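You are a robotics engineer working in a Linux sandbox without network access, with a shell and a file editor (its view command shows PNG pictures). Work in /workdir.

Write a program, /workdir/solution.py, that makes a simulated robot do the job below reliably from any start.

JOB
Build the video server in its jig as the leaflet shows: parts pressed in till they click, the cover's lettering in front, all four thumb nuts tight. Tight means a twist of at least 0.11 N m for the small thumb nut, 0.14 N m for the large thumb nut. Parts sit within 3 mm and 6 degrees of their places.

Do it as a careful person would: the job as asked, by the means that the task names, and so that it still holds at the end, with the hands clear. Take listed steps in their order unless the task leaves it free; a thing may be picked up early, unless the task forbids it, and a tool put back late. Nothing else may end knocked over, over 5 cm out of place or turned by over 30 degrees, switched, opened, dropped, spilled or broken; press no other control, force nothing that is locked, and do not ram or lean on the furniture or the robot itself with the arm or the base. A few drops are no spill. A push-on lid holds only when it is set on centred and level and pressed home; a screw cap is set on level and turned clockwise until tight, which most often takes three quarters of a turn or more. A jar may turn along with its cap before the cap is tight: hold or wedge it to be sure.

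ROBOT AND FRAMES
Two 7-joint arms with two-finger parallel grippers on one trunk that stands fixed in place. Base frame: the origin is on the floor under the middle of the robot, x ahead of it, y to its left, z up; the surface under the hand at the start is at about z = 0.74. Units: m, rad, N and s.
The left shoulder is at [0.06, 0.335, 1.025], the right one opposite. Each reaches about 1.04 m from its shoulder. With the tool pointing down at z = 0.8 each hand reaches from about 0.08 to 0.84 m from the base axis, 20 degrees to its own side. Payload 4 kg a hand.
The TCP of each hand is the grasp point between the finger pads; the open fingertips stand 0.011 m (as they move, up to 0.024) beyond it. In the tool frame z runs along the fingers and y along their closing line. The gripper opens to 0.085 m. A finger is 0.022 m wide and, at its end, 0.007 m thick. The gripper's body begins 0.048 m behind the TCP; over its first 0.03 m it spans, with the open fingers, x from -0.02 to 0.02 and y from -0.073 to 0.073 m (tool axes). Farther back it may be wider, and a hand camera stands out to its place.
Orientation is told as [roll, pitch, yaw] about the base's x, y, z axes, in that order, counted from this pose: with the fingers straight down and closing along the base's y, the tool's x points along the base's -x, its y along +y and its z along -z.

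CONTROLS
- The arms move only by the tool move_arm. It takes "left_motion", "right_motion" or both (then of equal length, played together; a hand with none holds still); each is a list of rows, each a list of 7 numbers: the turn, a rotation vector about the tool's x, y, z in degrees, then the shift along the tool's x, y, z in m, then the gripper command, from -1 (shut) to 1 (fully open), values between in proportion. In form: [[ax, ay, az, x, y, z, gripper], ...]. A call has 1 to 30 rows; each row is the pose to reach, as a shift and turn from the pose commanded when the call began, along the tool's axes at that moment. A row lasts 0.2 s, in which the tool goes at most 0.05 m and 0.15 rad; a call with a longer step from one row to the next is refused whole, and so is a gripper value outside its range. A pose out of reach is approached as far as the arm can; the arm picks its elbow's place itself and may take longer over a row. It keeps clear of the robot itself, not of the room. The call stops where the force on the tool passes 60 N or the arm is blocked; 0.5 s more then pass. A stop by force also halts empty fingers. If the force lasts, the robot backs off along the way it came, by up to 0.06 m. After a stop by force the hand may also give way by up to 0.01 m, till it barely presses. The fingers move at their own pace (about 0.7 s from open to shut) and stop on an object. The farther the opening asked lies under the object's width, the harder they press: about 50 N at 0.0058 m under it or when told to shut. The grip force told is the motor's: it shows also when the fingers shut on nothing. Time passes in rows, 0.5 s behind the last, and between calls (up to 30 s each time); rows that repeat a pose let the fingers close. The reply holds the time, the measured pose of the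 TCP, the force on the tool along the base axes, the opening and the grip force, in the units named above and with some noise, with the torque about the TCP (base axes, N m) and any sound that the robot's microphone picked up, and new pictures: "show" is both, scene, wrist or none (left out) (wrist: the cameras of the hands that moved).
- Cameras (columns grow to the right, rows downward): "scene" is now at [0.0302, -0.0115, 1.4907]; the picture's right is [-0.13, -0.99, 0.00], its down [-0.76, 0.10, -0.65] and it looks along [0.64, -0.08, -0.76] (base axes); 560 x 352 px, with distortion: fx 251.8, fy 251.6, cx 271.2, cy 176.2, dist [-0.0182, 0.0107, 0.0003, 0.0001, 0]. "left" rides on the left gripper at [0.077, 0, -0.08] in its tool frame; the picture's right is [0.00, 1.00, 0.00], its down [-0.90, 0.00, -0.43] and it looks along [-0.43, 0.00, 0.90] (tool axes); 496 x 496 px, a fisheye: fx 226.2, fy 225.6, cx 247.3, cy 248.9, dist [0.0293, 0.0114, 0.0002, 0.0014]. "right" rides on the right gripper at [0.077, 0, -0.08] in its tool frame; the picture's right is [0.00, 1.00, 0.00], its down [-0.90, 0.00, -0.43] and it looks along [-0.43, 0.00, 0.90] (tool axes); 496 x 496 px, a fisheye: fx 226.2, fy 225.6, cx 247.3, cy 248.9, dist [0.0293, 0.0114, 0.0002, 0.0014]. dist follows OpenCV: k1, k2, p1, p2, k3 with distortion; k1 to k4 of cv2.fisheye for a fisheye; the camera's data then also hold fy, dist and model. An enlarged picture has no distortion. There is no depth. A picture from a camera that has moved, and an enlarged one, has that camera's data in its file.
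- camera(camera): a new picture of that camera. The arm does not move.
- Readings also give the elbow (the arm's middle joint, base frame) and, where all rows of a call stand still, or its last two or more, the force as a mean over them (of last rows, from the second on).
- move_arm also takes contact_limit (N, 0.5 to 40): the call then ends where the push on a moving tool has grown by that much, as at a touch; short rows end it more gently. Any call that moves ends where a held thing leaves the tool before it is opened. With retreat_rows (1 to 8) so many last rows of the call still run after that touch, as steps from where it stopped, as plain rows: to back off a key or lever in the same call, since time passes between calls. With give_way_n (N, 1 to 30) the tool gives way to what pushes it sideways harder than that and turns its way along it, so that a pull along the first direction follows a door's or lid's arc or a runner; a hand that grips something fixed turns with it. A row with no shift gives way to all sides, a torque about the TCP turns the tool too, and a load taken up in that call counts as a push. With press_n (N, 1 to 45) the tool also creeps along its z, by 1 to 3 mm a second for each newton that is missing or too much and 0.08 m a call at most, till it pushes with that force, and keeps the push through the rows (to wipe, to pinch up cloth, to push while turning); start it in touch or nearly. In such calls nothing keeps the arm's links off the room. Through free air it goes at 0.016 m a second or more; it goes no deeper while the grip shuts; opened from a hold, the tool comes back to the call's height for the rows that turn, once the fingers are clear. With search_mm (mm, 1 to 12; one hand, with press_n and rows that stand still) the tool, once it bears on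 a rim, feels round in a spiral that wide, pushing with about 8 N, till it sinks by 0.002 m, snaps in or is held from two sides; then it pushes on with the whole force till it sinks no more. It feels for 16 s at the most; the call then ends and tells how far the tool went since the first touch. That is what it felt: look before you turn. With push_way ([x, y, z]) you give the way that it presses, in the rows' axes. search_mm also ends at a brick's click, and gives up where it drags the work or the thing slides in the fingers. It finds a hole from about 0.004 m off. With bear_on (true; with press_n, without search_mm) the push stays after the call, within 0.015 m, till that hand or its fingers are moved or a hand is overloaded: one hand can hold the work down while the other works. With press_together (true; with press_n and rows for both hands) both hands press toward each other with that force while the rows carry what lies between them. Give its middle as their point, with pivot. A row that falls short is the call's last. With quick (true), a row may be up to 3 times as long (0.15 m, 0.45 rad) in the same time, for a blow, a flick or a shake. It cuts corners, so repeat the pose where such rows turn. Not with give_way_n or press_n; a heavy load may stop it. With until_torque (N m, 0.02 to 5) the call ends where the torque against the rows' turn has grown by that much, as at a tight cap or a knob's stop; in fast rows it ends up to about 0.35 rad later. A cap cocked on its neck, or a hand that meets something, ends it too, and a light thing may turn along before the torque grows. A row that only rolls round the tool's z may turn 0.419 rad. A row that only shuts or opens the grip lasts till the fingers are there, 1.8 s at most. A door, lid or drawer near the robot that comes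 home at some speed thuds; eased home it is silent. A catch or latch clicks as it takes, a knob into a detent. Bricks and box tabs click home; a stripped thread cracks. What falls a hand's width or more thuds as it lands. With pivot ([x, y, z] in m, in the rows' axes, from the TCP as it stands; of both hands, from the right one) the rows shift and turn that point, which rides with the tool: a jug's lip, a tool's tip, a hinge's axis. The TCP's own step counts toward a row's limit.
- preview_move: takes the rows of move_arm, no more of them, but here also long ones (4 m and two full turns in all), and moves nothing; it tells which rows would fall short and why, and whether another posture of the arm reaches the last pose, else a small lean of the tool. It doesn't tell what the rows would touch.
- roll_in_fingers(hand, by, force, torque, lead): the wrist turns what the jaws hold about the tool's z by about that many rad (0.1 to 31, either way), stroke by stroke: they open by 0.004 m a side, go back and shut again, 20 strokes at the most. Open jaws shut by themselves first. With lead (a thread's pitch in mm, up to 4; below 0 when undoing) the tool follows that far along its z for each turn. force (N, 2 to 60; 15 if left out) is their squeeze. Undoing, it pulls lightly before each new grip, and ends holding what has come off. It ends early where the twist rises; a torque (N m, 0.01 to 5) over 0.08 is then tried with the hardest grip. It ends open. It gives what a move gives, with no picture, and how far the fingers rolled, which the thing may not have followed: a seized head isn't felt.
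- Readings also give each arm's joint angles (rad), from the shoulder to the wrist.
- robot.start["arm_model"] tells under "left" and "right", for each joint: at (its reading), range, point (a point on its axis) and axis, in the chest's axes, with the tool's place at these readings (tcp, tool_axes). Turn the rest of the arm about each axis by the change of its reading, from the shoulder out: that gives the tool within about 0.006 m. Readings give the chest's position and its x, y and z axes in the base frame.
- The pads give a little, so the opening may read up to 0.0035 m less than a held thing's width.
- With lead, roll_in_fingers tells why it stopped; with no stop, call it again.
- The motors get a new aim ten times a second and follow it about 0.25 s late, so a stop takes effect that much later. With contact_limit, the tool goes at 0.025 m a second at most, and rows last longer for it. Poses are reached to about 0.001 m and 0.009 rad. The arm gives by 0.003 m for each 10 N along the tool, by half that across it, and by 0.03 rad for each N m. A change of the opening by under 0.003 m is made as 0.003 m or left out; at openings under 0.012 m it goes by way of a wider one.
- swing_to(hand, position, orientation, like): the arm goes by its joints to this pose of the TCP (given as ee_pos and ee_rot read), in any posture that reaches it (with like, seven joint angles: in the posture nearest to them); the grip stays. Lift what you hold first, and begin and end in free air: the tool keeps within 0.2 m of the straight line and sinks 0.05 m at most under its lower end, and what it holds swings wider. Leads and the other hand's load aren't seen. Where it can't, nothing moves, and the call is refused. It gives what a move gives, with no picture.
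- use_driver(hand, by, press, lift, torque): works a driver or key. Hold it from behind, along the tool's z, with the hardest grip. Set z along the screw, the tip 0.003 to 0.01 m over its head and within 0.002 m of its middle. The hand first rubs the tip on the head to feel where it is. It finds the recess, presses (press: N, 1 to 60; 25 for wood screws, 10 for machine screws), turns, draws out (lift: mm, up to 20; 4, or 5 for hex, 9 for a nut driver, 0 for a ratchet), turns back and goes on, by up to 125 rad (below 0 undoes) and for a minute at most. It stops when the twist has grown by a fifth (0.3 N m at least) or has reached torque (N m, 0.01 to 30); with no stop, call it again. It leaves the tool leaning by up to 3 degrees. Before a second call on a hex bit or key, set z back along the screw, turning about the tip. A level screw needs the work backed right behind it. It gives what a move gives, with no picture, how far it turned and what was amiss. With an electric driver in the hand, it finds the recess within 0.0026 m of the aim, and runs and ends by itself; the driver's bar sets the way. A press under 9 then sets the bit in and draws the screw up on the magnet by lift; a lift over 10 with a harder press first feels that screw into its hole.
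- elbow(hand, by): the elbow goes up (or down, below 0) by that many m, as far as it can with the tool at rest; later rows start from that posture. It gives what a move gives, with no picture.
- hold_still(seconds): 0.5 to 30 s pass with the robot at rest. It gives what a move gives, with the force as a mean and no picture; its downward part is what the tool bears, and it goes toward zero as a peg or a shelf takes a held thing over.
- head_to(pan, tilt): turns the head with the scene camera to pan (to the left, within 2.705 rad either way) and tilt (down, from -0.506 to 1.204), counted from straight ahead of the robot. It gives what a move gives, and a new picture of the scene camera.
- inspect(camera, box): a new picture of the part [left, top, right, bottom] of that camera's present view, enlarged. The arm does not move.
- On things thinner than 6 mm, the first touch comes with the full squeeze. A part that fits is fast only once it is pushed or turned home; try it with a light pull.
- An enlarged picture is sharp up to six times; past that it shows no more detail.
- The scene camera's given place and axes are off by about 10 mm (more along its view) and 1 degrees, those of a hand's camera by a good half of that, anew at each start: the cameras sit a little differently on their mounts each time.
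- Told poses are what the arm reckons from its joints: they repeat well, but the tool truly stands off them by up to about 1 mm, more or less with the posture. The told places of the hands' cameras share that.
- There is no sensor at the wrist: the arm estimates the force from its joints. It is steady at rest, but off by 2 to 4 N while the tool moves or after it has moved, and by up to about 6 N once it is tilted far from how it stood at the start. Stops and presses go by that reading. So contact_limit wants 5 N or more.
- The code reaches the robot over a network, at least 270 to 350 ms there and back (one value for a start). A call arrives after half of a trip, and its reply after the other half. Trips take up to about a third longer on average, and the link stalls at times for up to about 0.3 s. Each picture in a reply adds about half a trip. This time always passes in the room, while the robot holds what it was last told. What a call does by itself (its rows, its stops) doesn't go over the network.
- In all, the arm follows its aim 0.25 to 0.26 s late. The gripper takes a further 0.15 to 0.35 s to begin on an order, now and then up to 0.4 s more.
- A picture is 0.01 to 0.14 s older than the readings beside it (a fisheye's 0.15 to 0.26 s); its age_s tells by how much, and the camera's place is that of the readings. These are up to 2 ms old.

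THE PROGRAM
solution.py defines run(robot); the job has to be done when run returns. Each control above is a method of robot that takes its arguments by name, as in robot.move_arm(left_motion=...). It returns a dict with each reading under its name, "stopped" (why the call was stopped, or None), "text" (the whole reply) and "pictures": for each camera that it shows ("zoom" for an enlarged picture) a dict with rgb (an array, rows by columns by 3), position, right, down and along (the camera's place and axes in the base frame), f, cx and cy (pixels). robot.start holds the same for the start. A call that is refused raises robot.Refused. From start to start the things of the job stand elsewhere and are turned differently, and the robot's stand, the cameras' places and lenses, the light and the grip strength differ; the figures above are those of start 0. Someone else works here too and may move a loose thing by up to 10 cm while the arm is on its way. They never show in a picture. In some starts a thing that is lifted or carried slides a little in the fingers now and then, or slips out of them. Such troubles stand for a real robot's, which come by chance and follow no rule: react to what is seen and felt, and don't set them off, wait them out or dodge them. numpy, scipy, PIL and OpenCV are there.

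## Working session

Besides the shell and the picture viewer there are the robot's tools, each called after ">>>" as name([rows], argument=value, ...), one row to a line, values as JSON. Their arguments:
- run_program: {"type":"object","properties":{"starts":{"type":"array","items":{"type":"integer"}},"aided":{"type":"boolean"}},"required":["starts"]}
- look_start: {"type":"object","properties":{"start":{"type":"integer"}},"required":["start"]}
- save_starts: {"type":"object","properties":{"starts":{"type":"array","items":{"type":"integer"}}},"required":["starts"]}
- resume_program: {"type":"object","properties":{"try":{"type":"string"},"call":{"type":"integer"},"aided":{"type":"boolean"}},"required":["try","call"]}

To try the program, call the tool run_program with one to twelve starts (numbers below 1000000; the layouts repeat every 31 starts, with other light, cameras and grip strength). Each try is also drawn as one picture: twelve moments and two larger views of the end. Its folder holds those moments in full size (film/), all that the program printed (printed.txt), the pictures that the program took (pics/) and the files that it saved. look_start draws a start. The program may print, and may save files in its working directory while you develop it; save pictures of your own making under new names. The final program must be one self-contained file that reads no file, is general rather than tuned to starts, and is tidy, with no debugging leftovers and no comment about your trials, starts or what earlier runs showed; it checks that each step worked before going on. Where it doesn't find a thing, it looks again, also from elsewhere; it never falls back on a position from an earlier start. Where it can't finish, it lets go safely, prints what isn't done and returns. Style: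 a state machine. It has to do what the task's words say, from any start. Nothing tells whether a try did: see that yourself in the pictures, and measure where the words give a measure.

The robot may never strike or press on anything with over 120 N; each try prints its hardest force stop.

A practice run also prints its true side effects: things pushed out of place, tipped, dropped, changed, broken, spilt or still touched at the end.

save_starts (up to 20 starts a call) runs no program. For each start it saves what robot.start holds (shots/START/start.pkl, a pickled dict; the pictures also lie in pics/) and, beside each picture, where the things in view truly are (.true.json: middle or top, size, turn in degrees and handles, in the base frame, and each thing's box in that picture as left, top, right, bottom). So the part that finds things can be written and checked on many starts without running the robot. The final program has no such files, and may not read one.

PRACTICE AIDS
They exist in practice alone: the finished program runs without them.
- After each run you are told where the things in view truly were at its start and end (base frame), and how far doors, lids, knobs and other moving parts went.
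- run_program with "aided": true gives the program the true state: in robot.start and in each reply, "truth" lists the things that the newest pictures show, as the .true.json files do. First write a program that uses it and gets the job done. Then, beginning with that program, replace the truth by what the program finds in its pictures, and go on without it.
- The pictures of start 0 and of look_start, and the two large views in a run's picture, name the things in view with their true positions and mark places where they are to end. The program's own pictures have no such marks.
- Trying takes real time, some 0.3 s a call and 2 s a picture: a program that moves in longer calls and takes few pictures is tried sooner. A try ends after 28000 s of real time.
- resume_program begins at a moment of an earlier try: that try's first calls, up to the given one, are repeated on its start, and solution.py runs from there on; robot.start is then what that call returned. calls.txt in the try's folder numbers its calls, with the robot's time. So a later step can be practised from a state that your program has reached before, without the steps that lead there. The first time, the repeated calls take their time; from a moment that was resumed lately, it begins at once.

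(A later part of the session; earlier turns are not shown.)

View /workdir/v/a.png

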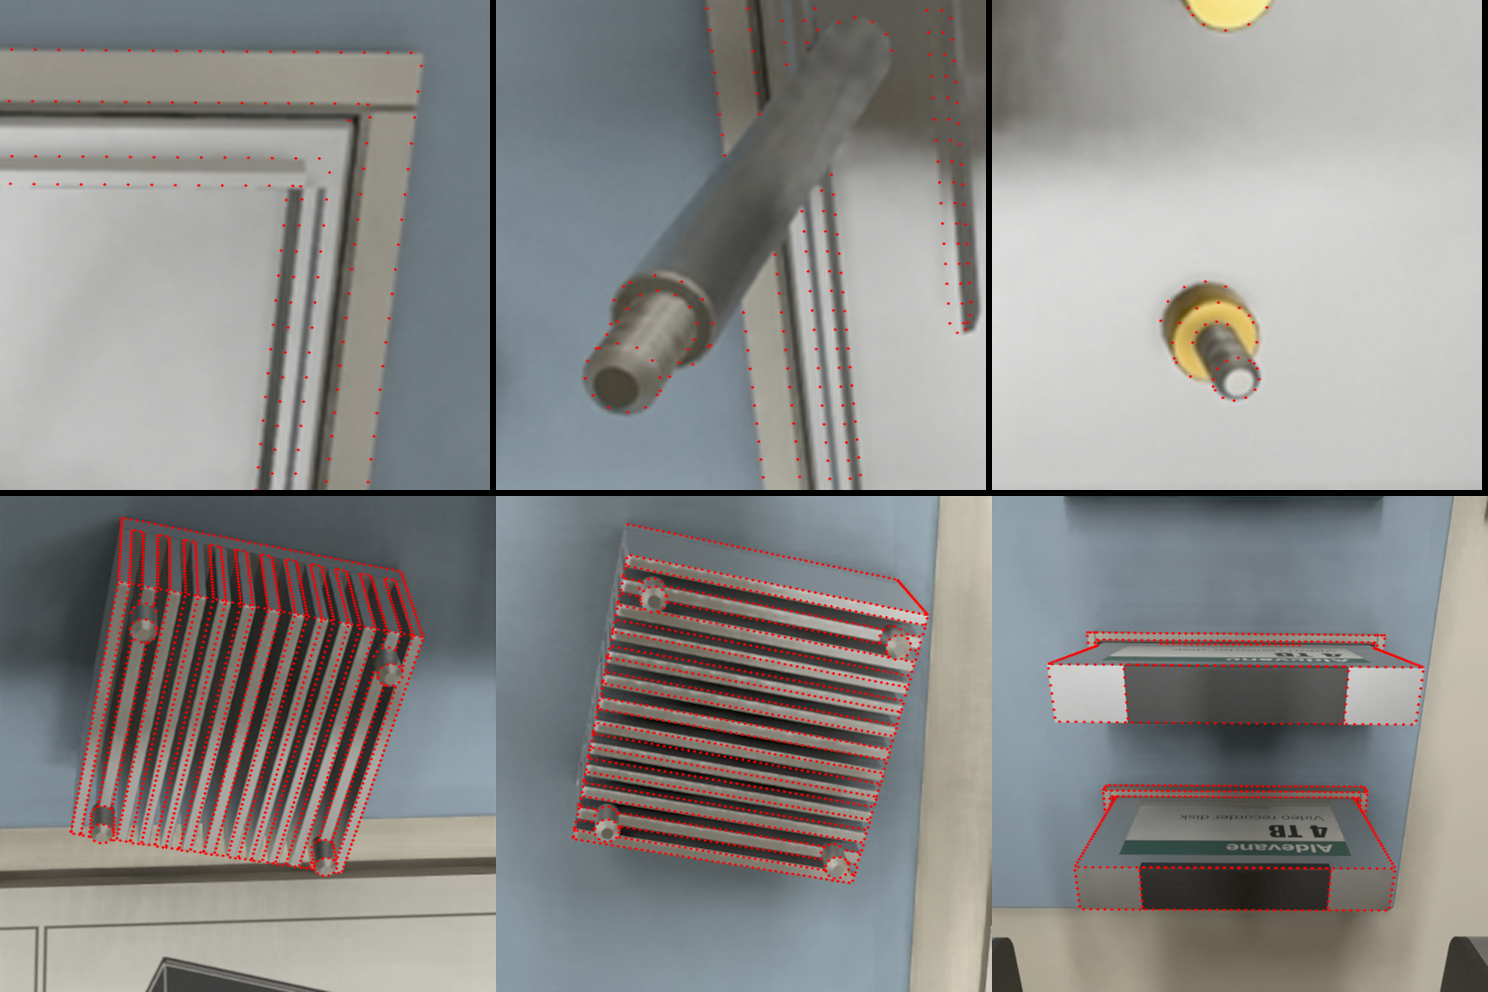

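View /workdir/v/b.png

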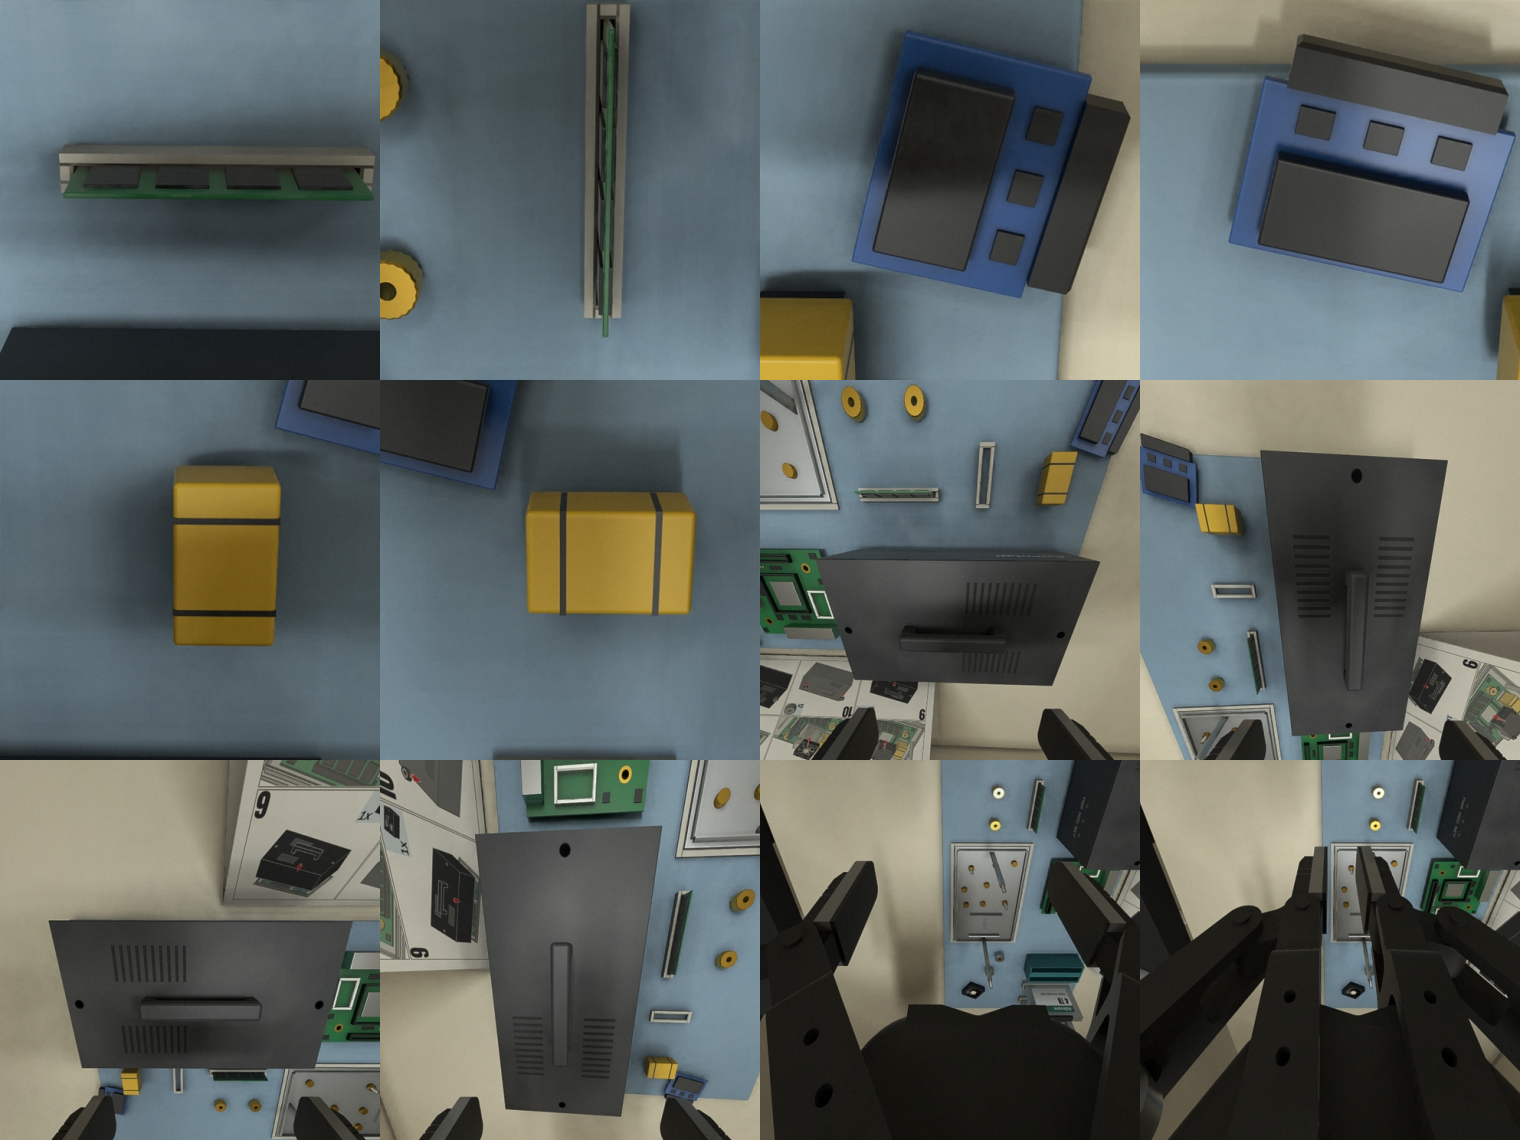

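```bash
cd /workdir; ls; ls src dev runs; wc -l src/* dev/*.py; cat src/a_geom.py src/b_solid.py src/c_cam.py
```

```text
dev
pics
runs
shots
solution.py
src
start0
tab.py
v
dev:
D19r.npy
D19r2.npy
base.py
cal19r.npy
e1.py
e2.py
g1.py
g2.py
lib.py
mont.py
t.py

runs:
002_start1
003_start1
004_start1
005_start1
006_start2
007_start2
008_start19
009_start19

src:
a_geom.py
b_solid.py
c_cam.py
e_fit.py
k_kin.py
m_hand.py
   93 src/a_geom.py
  137 src/b_solid.py
   39 src/c_cam.py
  133 src/e_fit.py
   56 src/k_kin.py
   90 src/m_hand.py
   63 dev/base.py
   35 dev/e1.py
   55 dev/e2.py
   22 dev/g1.py
   43 dev/g2.py
   73 dev/lib.py
   19 dev/mont.py
    9 dev/t.py
  867 total
"""Builds the video server in its jig, in the order of the leaflet.

Every part is a small solid model. The hand cameras find a part by its colours and
measure it by fitting the model's edges to enlarged pictures. Grasps are chosen from
a few per part by reach and clearance. A state machine takes each part through
find, grip, carry, seat and check, and goes back a state wherever a check fails.
"""
import math

import cv2
import numpy as np
from scipy.spatial.transform import Rotation

MM = 0.001
UP = np.array([0.0, 0.0, 1.0])
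TOOL_DOWN = np.diag([-1.0, 1.0, -1.0])


# ---------------------------------------------------------------- poses

def unit(v):
    v = np.asarray(v, float)
    return v / (np.linalg.norm(v, axis=-1, keepdims=True) + 1e-12)


def turn(vector):
    return Rotation.from_rotvec(vector).as_matrix()


def turn_of(matrix):
    return Rotation.from_matrix(matrix[:3, :3]).as_rotvec()


def pose(position=(0, 0, 0), rotation=None):
    T = np.eye(4)
    T[:3, 3] = position
    if rotation is not None:
        T[:3, :3] = rotation
    return T


def spin(angle, axis=UP):
    return pose(rotation=turn(np.asarray(axis, float) * angle))


def inverse(T):
    return pose(-T[:3, :3].T @ T[:3, 3], T[:3, :3].T)


def apply(T, points):
    return np.asarray(points, float) @ T[:3, :3].T + T[:3, 3]


def shifted(T, shift):
    """The pose moved along the base's axes."""
    return pose(T[:3, 3] + shift, T[:3, :3])


def nudged(T, step):
    """The pose shifted by step[:3] and turned about its own origin by step[3:], in base axes."""
    return pose(T[:3, 3] + step[:3], turn(step[3:]) @ T[:3, :3])


def offset(T, reference):
    """The step that nudged() needs to bring reference to T."""
    return np.r_[T[:3, 3] - reference[:3, 3], turn_of(T[:3, :3] @ reference[:3, :3].T)]


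def gap(A, B):
    """Distance and angle between two poses."""
    step = offset(A, B)
    return np.linalg.norm(step[:3]), np.linalg.norm(step[3:])


def wrap(angle):
    return (angle + math.pi) % (2 * math.pi) - math.pi


def swing_between(a, b):
    """Rotation vector of the shortest turn from direction a to direction b."""
    axis = np.cross(a, b)
    return unit(axis) * math.atan2(np.linalg.norm(axis), np.dot(a, b))


def tool_rotation(yaw, lean=(0, 0, 0)):
    return turn(lean) @ turn(UP * yaw) @ TOOL_DOWN


def yaw_and_lean(T):
    lean = swing_between(-UP, T[:3, 2])
    flat = turn(-lean) @ T[:3, :3] @ TOOL_DOWN
    return math.atan2(flat[1, 0], flat[0, 0]), lean


# ---------------------------------------------------------------- solids

class Solid:
    """Boxes and upright cylinders, each with its own axes and a paint."""

    FIELDS = ('centre', 'half', 'axes', 'round', 'paint')

    def __init__(self, centre, half, axes, round, paint):
        self.centre, self.half, self.axes, self.round, self.paint = centre, half, axes, round, paint

    def __add__(self, other):
        return join([self, other])

    def __getitem__(self, chosen):
        return Solid(*(getattr(self, field)[chosen] for field in self.FIELDS))

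    def __len__(self):
        return len(self.centre)

    def at(self, T):
        return Solid(apply(T, self.centre), self.half, T[:3, :3] @ self.axes, self.round, self.paint)

    def corners(self):
        signs = np.array([[x, y, z] for x in (-1, 1) for y in (-1, 1) for z in (-1, 1)])
        return (self.centre[:, None] + (signs * self.half[:, None]) @ self.axes.transpose(0, 2, 1)).reshape(-1, 3)

    def near(self, points, reach):
        """The pieces that may lie within reach of the points."""
        extent = np.einsum('mij,mj->mi', np.abs(self.axes), self.half) + reach
        return self[np.all((self.centre + extent > points.min(0)) & (self.centre - extent < points.max(0)), 1)]

    def distance(self, points):
        """From each point to the nearest piece, below 0 inside."""
        nearest = np.full(len(points), 1.0)
        for centre, half, axes, is_round in zip(self.centre, self.half, self.axes, self.round):
            local = (points - centre) @ axes
            over = np.abs(local) - half
            if is_round:
                over[:, 0], over[:, 1] = np.hypot(local[:, 0], local[:, 1]) - half[0], -1.0
            outside = np.sqrt(np.square(np.maximum(over, 0)).sum(1))
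            nearest = np.minimum(nearest, outside + np.minimum(over.max(1), 0))
        return nearest

    def cast(self, origin, rays):
        """For each ray the distance to the first piece, that piece (-1 for none) and its normal."""
        depth, piece, normal = np.full(len(rays), np.inf), np.full(len(rays), -1), np.zeros((len(rays), 3))
        toward = self.centre - origin
        miss = np.square(toward).sum(1) - np.square(rays @ toward.T)
        ray, hit = np.nonzero(miss < np.square(self.half).sum(1))
        start = np.einsum('mi,mij->mj', -toward, self.axes)[hit]
        way = np.einsum('ni,nij->nj', rays[ray], self.axes[hit]) + 1e-12
        half, is_round = self.half[hit], self.round[hit]
        enter, leave = (-np.sign(way) * half - start) / way, (np.sign(way) * half - start) / way
        a, b = np.square(way[:, :2]).sum(1), (way[:, :2] * start[:, :2]).sum(1)
        room = b ** 2 - a * (np.square(start[:, :2]).sum(1) - half[:, 0] ** 2)
        root = np.sqrt(np.maximum(room, 0))
        enter[is_round, :2] = ((-b - root) / a)[is_round, None]
        leave[is_round, :2] = ((-b + root) / a)[is_round, None]
        first = enter.max(1)
        met = np.nonzero((first < leave.min(1)) & (first > 0))[0]
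        met = met[np.argsort(-first[met])]
        face = enter[met].argmax(1)
        local = -np.sign(way[met]) * np.eye(3)[face]
        curved = is_round[met] & (face < 2)
        local[curved] = unit((start[met] + first[met, None] * way[met]) * [1, 1, 0])[curved]
        depth[ray[met]], piece[ray[met]] = first[met], hit[met]
        normal[ray[met]] = np.einsum('nij,nj->ni', self.axes[hit[met]], local)
        return depth, piece, normal

    def edges(self, eye, spacing):
        """Points along the edges and outlines, with their directions and their pieces."""
        points, ways, owners = [], [], []
        for index, (centre, half, axes) in enumerate(zip(self.centre, self.half, self.axes)):
            local, lines = (eye - centre) @ axes, []
            facing = np.abs(local) > half
            if self.round[index]:
                angles = np.linspace(0, 2 * math.pi, max(12, int(6.3 * half[0] / spacing)), endpoint=False)
                ring = np.stack([np.cos(angles), np.sin(angles), 0 * angles], 1)
                for end in (1, -1) if half[2] > 0.2 * MM else (np.sign(local[2]),):
                    lines.append((ring * half + end * half * UP, np.cross(UP, ring)))
                away = max(math.hypot(local[0], local[1]), half[0])
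                for angle in math.atan2(local[1], local[0]) + np.array([-1, 1]) * math.acos(half[0] / away):
                    lines.append(_line(half * [math.cos(angle), math.sin(angle), 0], 2, half[2], spacing))
            else:
                for along, (a, b) in enumerate(((1, 2), (0, 2), (0, 1))):
                    for side_a, side_b in ((1, 1), (1, -1), (-1, 1), (-1, -1)):
                        faces = [k for k, side in ((a, side_a), (b, side_b)) if facing[k] and local[k] * side > 0]
                        if any(half[a + b - k] > 0.2 * MM for k in faces):
                            middle = np.zeros(3)
                            middle[[a, b]] = side_a * half[a], side_b * half[b]
                            lines.append(_line(middle, along, half[along], spacing))
            for where, way in lines:
                points.append(centre + where @ axes.T)
                ways.append(way @ axes.T)
                owners.append(np.full(len(where), index))
        return np.concatenate(points), np.concatenate(ways), np.concatenate(owners)

    def skin(self, spacing):
        """Points all over the pieces' faces, their edges included."""
        clouds = []
        for centre, half, axes, is_round in zip(self.centre, self.half, self.axes, self.round):
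            steps = [np.linspace(-1, 1, math.ceil(2 * h / spacing) + 1) for h in half]
            grid = np.stack(np.meshgrid(*steps), -1).reshape(-1, 3)
            grid = grid[np.abs(grid).max(1) > 0.999]
            if is_round:
                grid[:, :2] = unit(grid[:, :2]) * np.abs(grid[:, :2]).max(1, keepdims=True)
            clouds.append(centre + (grid * half) @ axes.T)
        return np.concatenate(clouds)


def _line(middle, along, half, spacing):
    count = int(2 * half / spacing + 0.4)
    way = np.tile(np.eye(3)[along], (count, 1))
    return middle + way * ((np.arange(count) + 0.5) / max(count, 1) * 2 - 1)[:, None] * half, way


def join(solids):
    solids = list(solids)
    return Solid(*(np.concatenate([getattr(s, field) for s in solids]) for field in Solid.FIELDS))


def box(paint, x, y, size_x, size_y, bottom, top, is_round=False):
    """All measures of the models are in mm."""
    return Solid(np.array([[x, y, (bottom + top) / 2]]) * MM, np.array([[size_x, size_y, top - bottom]]) * MM / 2,
                 np.eye(3)[None], np.array([is_round]), np.array([paint], dtype='U8'))


def rod(paint, x, y, diameter, bottom, top):
    return box(paint, x, y, diameter, diameter, bottom, top, True)


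def frame(paint, x, y, size_x, size_y, wall, bottom, top):
    """Four walls round an opening of this size."""
    return join([box(paint, x + s * (size_x + wall) / 2, y, wall, size_y + 2 * wall, bottom, top) for s in (-1, 1)]
                + [box(paint, x, y + s * (size_y + wall) / 2, size_x, wall, bottom, top) for s in (-1, 1)])


# ---------------------------------------------------------------- pictures

def camera_pose(data):
    axes = np.array([data['right'], data['down'], data['along']], float).T
    return pose(data['position'], Rotation.from_matrix(axes).as_matrix())


class View:
    """An enlarged picture, which is a pinhole view, with the hand as it stood."""

    def __init__(self, data, told, tool=None, opening=None):
        self.rgb = np.asarray(data['rgb'])
        self.f, self.centre = data['f'], np.array([data['cx'], data['cy']], float)
        self.pose, self.tool, self.opening = told, tool, opening
        self.size = np.array(self.rgb.shape[1::-1])
        self._smoothed = {}

    def smooth(self, width):
        width = round(width * 2 + 0.4) / 2
        if width not in self._smoothed:
            self._smoothed[width] = cv2.GaussianBlur(self.rgb.astype(np.float32), (0, 0), width)
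        return self._smoothed[width]

    def project(self, points):
        local = (np.asarray(points) - self.pose[:3, 3]) @ self.pose[:3, :3]
        return self.centre + self.f * local[..., :2] / np.maximum(local[..., 2:], 1e-3)

    def rays(self, pixels):
        flat = (np.asarray(pixels, float) - self.centre) / self.f
        return unit(np.concatenate([flat, np.ones_like(flat[..., :1])], -1) @ self.pose[:3, :3].T)

    def on_level(self, pixels, z):
        rays = self.rays(pixels)
        return self.pose[:3, 3] + rays * (z - self.pose[2, 3]) / np.minimum(rays[..., 2:], -0.02)

    def holds(self, pixels, border=2):
        return np.all((pixels >= border) & (pixels <= self.size - 1 - border), axis=-1)
```

```bash
cd /workdir; cat src/e_fit.py src/k_kin.py src/m_hand.py
```

```text
# ---------------------------------------------------------------- fitting models to pictures

COLOURS = dict(mat=(115, 140, 165), table=(205, 190, 160), green=(55, 120, 70), black=(50, 48, 48), hole=(12, 12, 12),
               cream=(190, 180, 160), white=(215, 210, 205), brass=(200, 160, 60), yellow=(225, 175, 50),
               blue=(55, 80, 150), teal=(45, 105, 105), steel=(150, 147, 140))
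TINT_FIRST = np.eye(3) - 0.75 / 3


def expected_step(a, b):
    """Which way the colour changes from paint a to paint b; zero where gloss leaves that open."""
    if a == b or a not in COLOURS or b not in COLOURS:
        return np.zeros(3)
    if 'steel' in (a, b) and not {a, b} & {'hole', 'brass', 'green', 'teal'}:
        return np.zeros(3)
    return unit(np.subtract(COLOURS[b], COLOURS[a]) @ TINT_FIRST)


def sample(image, pixels):
    flat = pixels.reshape(len(pixels), -1, 2).astype(np.float32)
    values = cv2.remap(image, flat[..., 0], flat[..., 1], cv2.INTER_LINEAR, borderMode=cv2.BORDER_REPLICATE)
    return values.reshape(pixels.shape[:-1] + image.shape[2:])


class Outline:
    """The edges of a model that a view shows, and the steps of colour found across them."""

    def __init__(self, view, solid, T, others=None, spacing=6.0):
        self.view, eye = view, view.pose[:3, 3]
        placed = solid.at(T)
        pixel = np.linalg.norm(placed.centre.mean(0) - eye) / view.f
        points, ways, owners = placed.edges(eye, spacing * pixel)
        pixels = view.project(points)
        along = view.project(points + ways * MM) - pixels
        keep = view.holds(pixels, 4) & (np.linalg.norm(along, axis=1) > 0.25 * MM / pixel)
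        points, ways, owners, pixels = points[keep], ways[keep], owners[keep], pixels[keep]
        across = unit(along[keep])[:, ::-1] * [1, -1]
        scene = placed if others is None else placed + others
        rays = view.rays(np.concatenate([pixels - 0.5 * across, pixels + 0.5 * across]))
        depth, piece, normal = (a.reshape(2, len(points), *a.shape[1:]) for a in scene.cast(eye, rays))
        paint = np.where(piece < 0, 'none', scene.paint[piece])
        ahead = np.linalg.norm(points - eye, axis=1) - depth
        own = ((piece == owners) & (np.abs(ahead) < 6 * pixel)).any(0) & (ahead < 6 * pixel).all(0)
        differs = (paint[0] != paint[1]) | ((normal[0] * normal[1]).sum(1) < 0.8) | (ahead.min(0) < -3 * MM)
        keep = own & differs & (paint != 'hand').all(0) & (placed.paint[owners] != 'plain')
        home = inverse(T)
        self.points, self.ways = apply(home, points[keep]), ways[keep] @ home[:3, :3].T
        self.paints, self.owners = paint[:, keep].T, owners[keep]
        self.pixels, self.across = pixels[keep], across[keep]
        pairs, which = np.unique(self.paints, axis=0, return_inverse=True)
        self.expected = np.array([expected_step(a, b) for a, b in pairs]).reshape(-1, 3)[which.ravel()]

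    def __len__(self):
        return len(self.points)

    def search(self, seen, reach):
        """Looks for steps of colour up to reach pixels to each side, the model standing at seen before the camera."""
        self.pixels = self.locate(seen)
        along = unit(self.locate(seen, self.ways * MM) - self.pixels)
        self.across = along[:, ::-1] * [1, -1]
        stride = max(1.0, reach / 12)
        steps = np.arange(-math.ceil(reach / stride) - 2, math.ceil(reach / stride) + 3) * stride
        grid = (self.pixels[:, None, None] + steps[:, None, None] * self.across[:, None, None]
                + np.array([-2, 0, 2])[:, None] * along[:, None, None])
        colours = sample(self.view.smooth(0.8 * stride), grid).mean(2)
        change = colours[:, 2:] - colours[:, :-2]
        slope = np.linalg.norm(change, axis=2)
        before, middle, after = slope[:, :-2], slope[:, 1:-1], slope[:, 2:]
        contrast = middle / (colours[:, 2:-2].mean(2) + 25)
        weight = np.where((middle >= before) & (middle > after), contrast ** 2 / (contrast ** 2 + 0.1 ** 2), 0)
        weight *= np.clip(1 + 2.5 * (unit(change[:, 1:-1] @ TINT_FIRST) * self.expected[:, None]).sum(2), 0.05, 1)
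        place = steps[2:-2] + 0.5 * stride * (before - after) / np.minimum(before - 2 * middle + after, -1e-6)
        best = np.argsort(-weight, axis=1)[:, :5]
        self.found = np.clip(np.take_along_axis(place, best, 1), -2 * reach, 2 * reach)
        self.weight = np.take_along_axis(weight, best, 1) * self.view.holds(self.pixels)[:, None]

    def locate(self, seen, shift=0.0):
        local = apply(seen, self.points + shift)
        return self.view.centre + self.view.f * local[:, :2] / np.maximum(local[:, 2:], 1e-3)

    def misfit(self, seen, spread):
        """For each point: how far the picture's edge lies off, and how much that counts."""
        apart = self.found - ((self.locate(seen) - self.pixels) * self.across).sum(1)[:, None]
        share = self.weight * np.exp(-0.5 * (apart / spread) ** 2)
        total = share.sum(1) + 1e-9
        return (share * apart).sum(1) / total, total / (total + 0.25), share.max(1)

    def slopes(self, seen):
        """How the points move across their edges as the model is nudged in the camera's axes."""
        local = apply(seen, self.points)
        depth = np.maximum(local[:, 2:], 1e-3)
        push = self.view.f / depth * np.c_[self.across, -(self.across * local[:, :2] / depth).sum(1)]
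        return np.c_[push, np.cross(local - seen[:3, 3], push)]


def adjust(terms, spreads, reach):
    """Least squares on edges. A term is (view, solid, others, place): place(x) gives the poses of camera and
    model for the unknowns x, which start at 0 and have these spreads. Returns x and the share of edges met."""
    spreads = np.asarray(spreads, float)
    x = np.zeros(len(spreads))

    def seen(place, x):
        camera, T = place(x)
        return inverse(camera) @ T

    widths = [reach / 2.2 ** k for k in range(6) if reach / 2.2 ** k > 0.7 * MM] + [0.5 * MM]
    for width in widths:
        outlines = []
        for view, solid, others, place in terms:
            view.pose, T = place(x)
            scale = view.f / np.linalg.norm(T[:3, 3] - view.pose[:3, 3])
            outline = Outline(view, solid, T, others, 6.0 if width < MM else 10.0)
            if len(outline) >= 8:
                outline.search(seen(place, x), max(4.0, 1.3 * width * scale))
                outlines.append((outline, place, max(1.0, 0.5 * width * scale)))
        if not outlines:
            return x, 0.0
        for shrink in (1.0, 1.0, 0.8, 0.8, 0.6, 0.6):
            matrix, vector = np.diag(1 / spreads ** 2), -x / spreads ** 2
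            for outline, place, spread in outlines:
                now = seen(place, x)
                apart, trust, _ = outline.misfit(now, max(0.9, spread * shrink))
                chain = np.stack([offset(seen(place, x + step), now) for step in np.eye(len(x)) * 1e-6], 1) / 1e-6
                slopes = outline.slopes(now) @ chain
                trust = trust * min(1.0, 100 / len(outline)) / spread ** 2
                matrix += slopes.T @ (slopes * trust[:, None])
                vector += slopes.T @ (trust * apart)
            x = x + np.linalg.solve(matrix, vector)
    for view, _, _, place in terms:
        view.pose = place(x)[0]
    met = [outline.misfit(seen(place, x), 1.3 * spread)[2] for outline, place, spread in outlines]
    return x, float(np.concatenate(met).mean())


# ---------------------------------------------------------------- reach

class Kinematics:
    """An arm as shoulder, elbow and wrist: enough to tell what it reaches."""

    SWIVELS = np.radians([20, 35, 50, 65])

    def __init__(self, start, name):
        model = start['arm_model'][name]
        chest = pose(start['chest position'], np.array(start['chest axes']).T)
        points = apply(chest, model['point'])
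        axes = np.array(model['axis']) @ chest[:3, :3].T
        tool = chest @ pose(model['tcp'], np.array(model['tool_axes']).T)
        self.side = 1.0 if name == 'left' else -1.0
        self.shoulder = points[1]
        self.upper = np.linalg.norm(points[3] - points[1])
        self.fore = np.linalg.norm(points[5] - points[3])
        self.hand = np.linalg.norm(tool[:3, 3] - points[5])
        self.bend_limit = model['range'][5][1]
        self.roll_limit = model['range'][6][1]
        self.roll_sense = np.sign(axes[6] @ tool[:3, 2])
        self.roll_zero = 0.0
        self.roll_zero = model['at'][6] - self._wrist(tool, unit(points[5] - points[3])[None])[1][0]

    def _wrist(self, T, forearms):
        hinge = np.cross(forearms, T[:3, 2])
        bend = np.arctan2(np.linalg.norm(hinge, axis=1), forearms @ T[:3, 2])
        roll = -self.roll_sense * np.arctan2(hinge @ T[:3, 1], hinge @ T[:3, 0])
        return bend, wrap(roll + self.roll_zero)

    def joints(self, T):
        """Spare reach, and the last two joints for a few places of the elbow."""
        span = T[:3, 3] - self.hand * T[:3, 2] - self.shoulder
        length = np.linalg.norm(span)
        spare = self.upper + self.fore - length
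        length = min(length, self.upper + self.fore - 1e-4)
        along = unit(span)
        upward = unit(UP - along * along[2])
        outward = self.side * np.cross(upward, along)
        ahead = (self.upper ** 2 - self.fore ** 2 + length ** 2) / (2 * length)
        radius = math.sqrt(max(self.upper ** 2 - ahead ** 2, 0.0))
        elbows = ahead * along + radius * (np.outer(np.cos(self.SWIVELS), upward)
                                           + np.outer(np.sin(self.SWIVELS), outward))
        return (spare, *self._wrist(T, unit(length * along - elbows)))

    def margin(self, T):
        """Above 0 where the pose is in reach, 1 where it is reached with ease."""
        spare, bend, roll = self.joints(T)
        wrist = np.minimum.reduce([(self.bend_limit - 0.08 - bend) / 0.3, (bend - 0.3) / 0.3,
                                   (self.roll_limit - 0.12 - np.abs(roll)) / 0.4])
        return min((spare - 0.008) / 0.03, (0.47 - spare) / 0.05, np.sort(wrist)[-2], 1.0)

    def roll(self, T):
        return self.joints(T)[2][1]


# ---------------------------------------------------------------- a hand and its camera

FULL_OPENING = 0.085


class Trouble(Exception):
    """A step did not work out; the state machine decides where to go on."""


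class Hand:
    def __init__(self, robot, name):
        self.robot, self.name = robot, name
        self.kinematics = Kinematics(robot.start, name)
        self.reply = robot.start
        self.lens = robot.start['pictures'][name]
        self.told_mount = inverse(self.pose) @ camera_pose(self.lens)
        self.mount = self.told_mount.copy()
        self.asked = FULL_OPENING

    @property
    def pose(self):
        rotation = Rotation.from_euler('xyz', self.reply[self.name + '_ee_rot']).as_matrix()
        return pose(self.reply[self.name + '_ee_pos'], rotation @ TOOL_DOWN)

    @property
    def opening(self):
        return self.reply[self.name + '_width']

    @property
    def force(self):
        return np.array(self.reply.get(self.name + '_mean force', self.reply[self.name + '_wrist_force']))

    def send(self, poses, **options):
        """One call of move_arm through these poses, counted from where the tool stands."""
        home = inverse(self.pose)
        grip = float(np.clip(2 * self.asked / FULL_OPENING - 1, -1, 1))
        rows = [[*np.degrees(turn_of(home @ T)).tolist(), *(home @ T)[:3, 3].tolist(), grip] for T in poses]
        self.reply = self.robot.move_arm(**{self.name + '_motion': rows}, **options)
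        return self.reply

    def line(self, start, goal, roll, step, swing):
        """Poses along a straight line, turning the way that the last joint has room for."""
        (yaw0, lean0), (yaw1, lean1) = yaw_and_lean(start), yaw_and_lean(goal)
        yaw = wrap(yaw1 - yaw0)
        wanted = self.kinematics.roll_sense * (roll - self.kinematics.roll(goal))
        if gap(start, goal)[1] > 0.2:
            yaw += 2 * math.pi * round((wanted - yaw) / (2 * math.pi))
        shift = goal[:3, 3] - start[:3, 3]
        count = max(1, math.ceil(np.linalg.norm(shift) / step),
                    math.ceil(math.hypot(abs(yaw), np.linalg.norm(lean1 - lean0)) / swing))
        shares = np.arange(1, count + 1) / count
        return [pose(start[:3, 3] + s * shift, tool_rotation(yaw0 + s * yaw, lean0 + s * (lean1 - lean0)))
                for s in shares]

    def move(self, *goals, step=0.04, swing=0.125, **options):
        """Straight lines through the goals. Returns False if the tool was stopped on the way."""
        path, start, roll = [], self.pose, self.reply[self.name + '_joint angles'][6]
        for goal in goals:
            path += self.line(start, goal, roll, step, swing)
            start, roll = goal, self.kinematics.roll(goal)
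        while path:
            count = math.ceil(len(path) / math.ceil(len(path) / 24))
            reply = self.send(path[:count], **options)
            distance, angle = gap(self.pose, path[count - 1])
            if reply['stopped'] or distance > 0.006 or angle > 0.02:
                return False
            path = path[count:]
        return True

    def set_opening(self, opening):
        self.asked = opening
        self.send([self.pose])

    def look(self, points, border=0.1):
        """An enlarged picture of the part of the camera's view in which these points lie."""
        local = apply(inverse(self.pose @ self.mount), points)
        radius = np.hypot(local[:, 0], local[:, 1]) + 1e-9
        angle = np.minimum(np.arctan2(radius, local[:, 2]), 0.95)
        angle = angle * np.polyval([*self.lens['dist'][::-1], 1.0], angle ** 2)
        pixels = self.lens['f'] * local[:, :2] * (angle / radius)[:, None] + [self.lens['cx'], self.lens['cy']]
        middle = (pixels.min(0) + pixels.max(0)) / 2
        size = self.lens['rgb'].shape[0]
        half = int(np.clip(np.ptp(pixels, axis=0).max() * (0.5 + border), 42, 0.36 * size))
        u, v = np.clip(middle, half + 0.08 * size, 0.92 * size - half).astype(int).tolist()
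        reply = self.robot.inspect(camera=self.name, box=[u - half, v - half, u + half, v + half])
        data = reply['pictures']['zoom']
        tool = camera_pose(data) @ inverse(self.told_mount)
        return View(data, tool @ self.mount, tool, self.opening)
```

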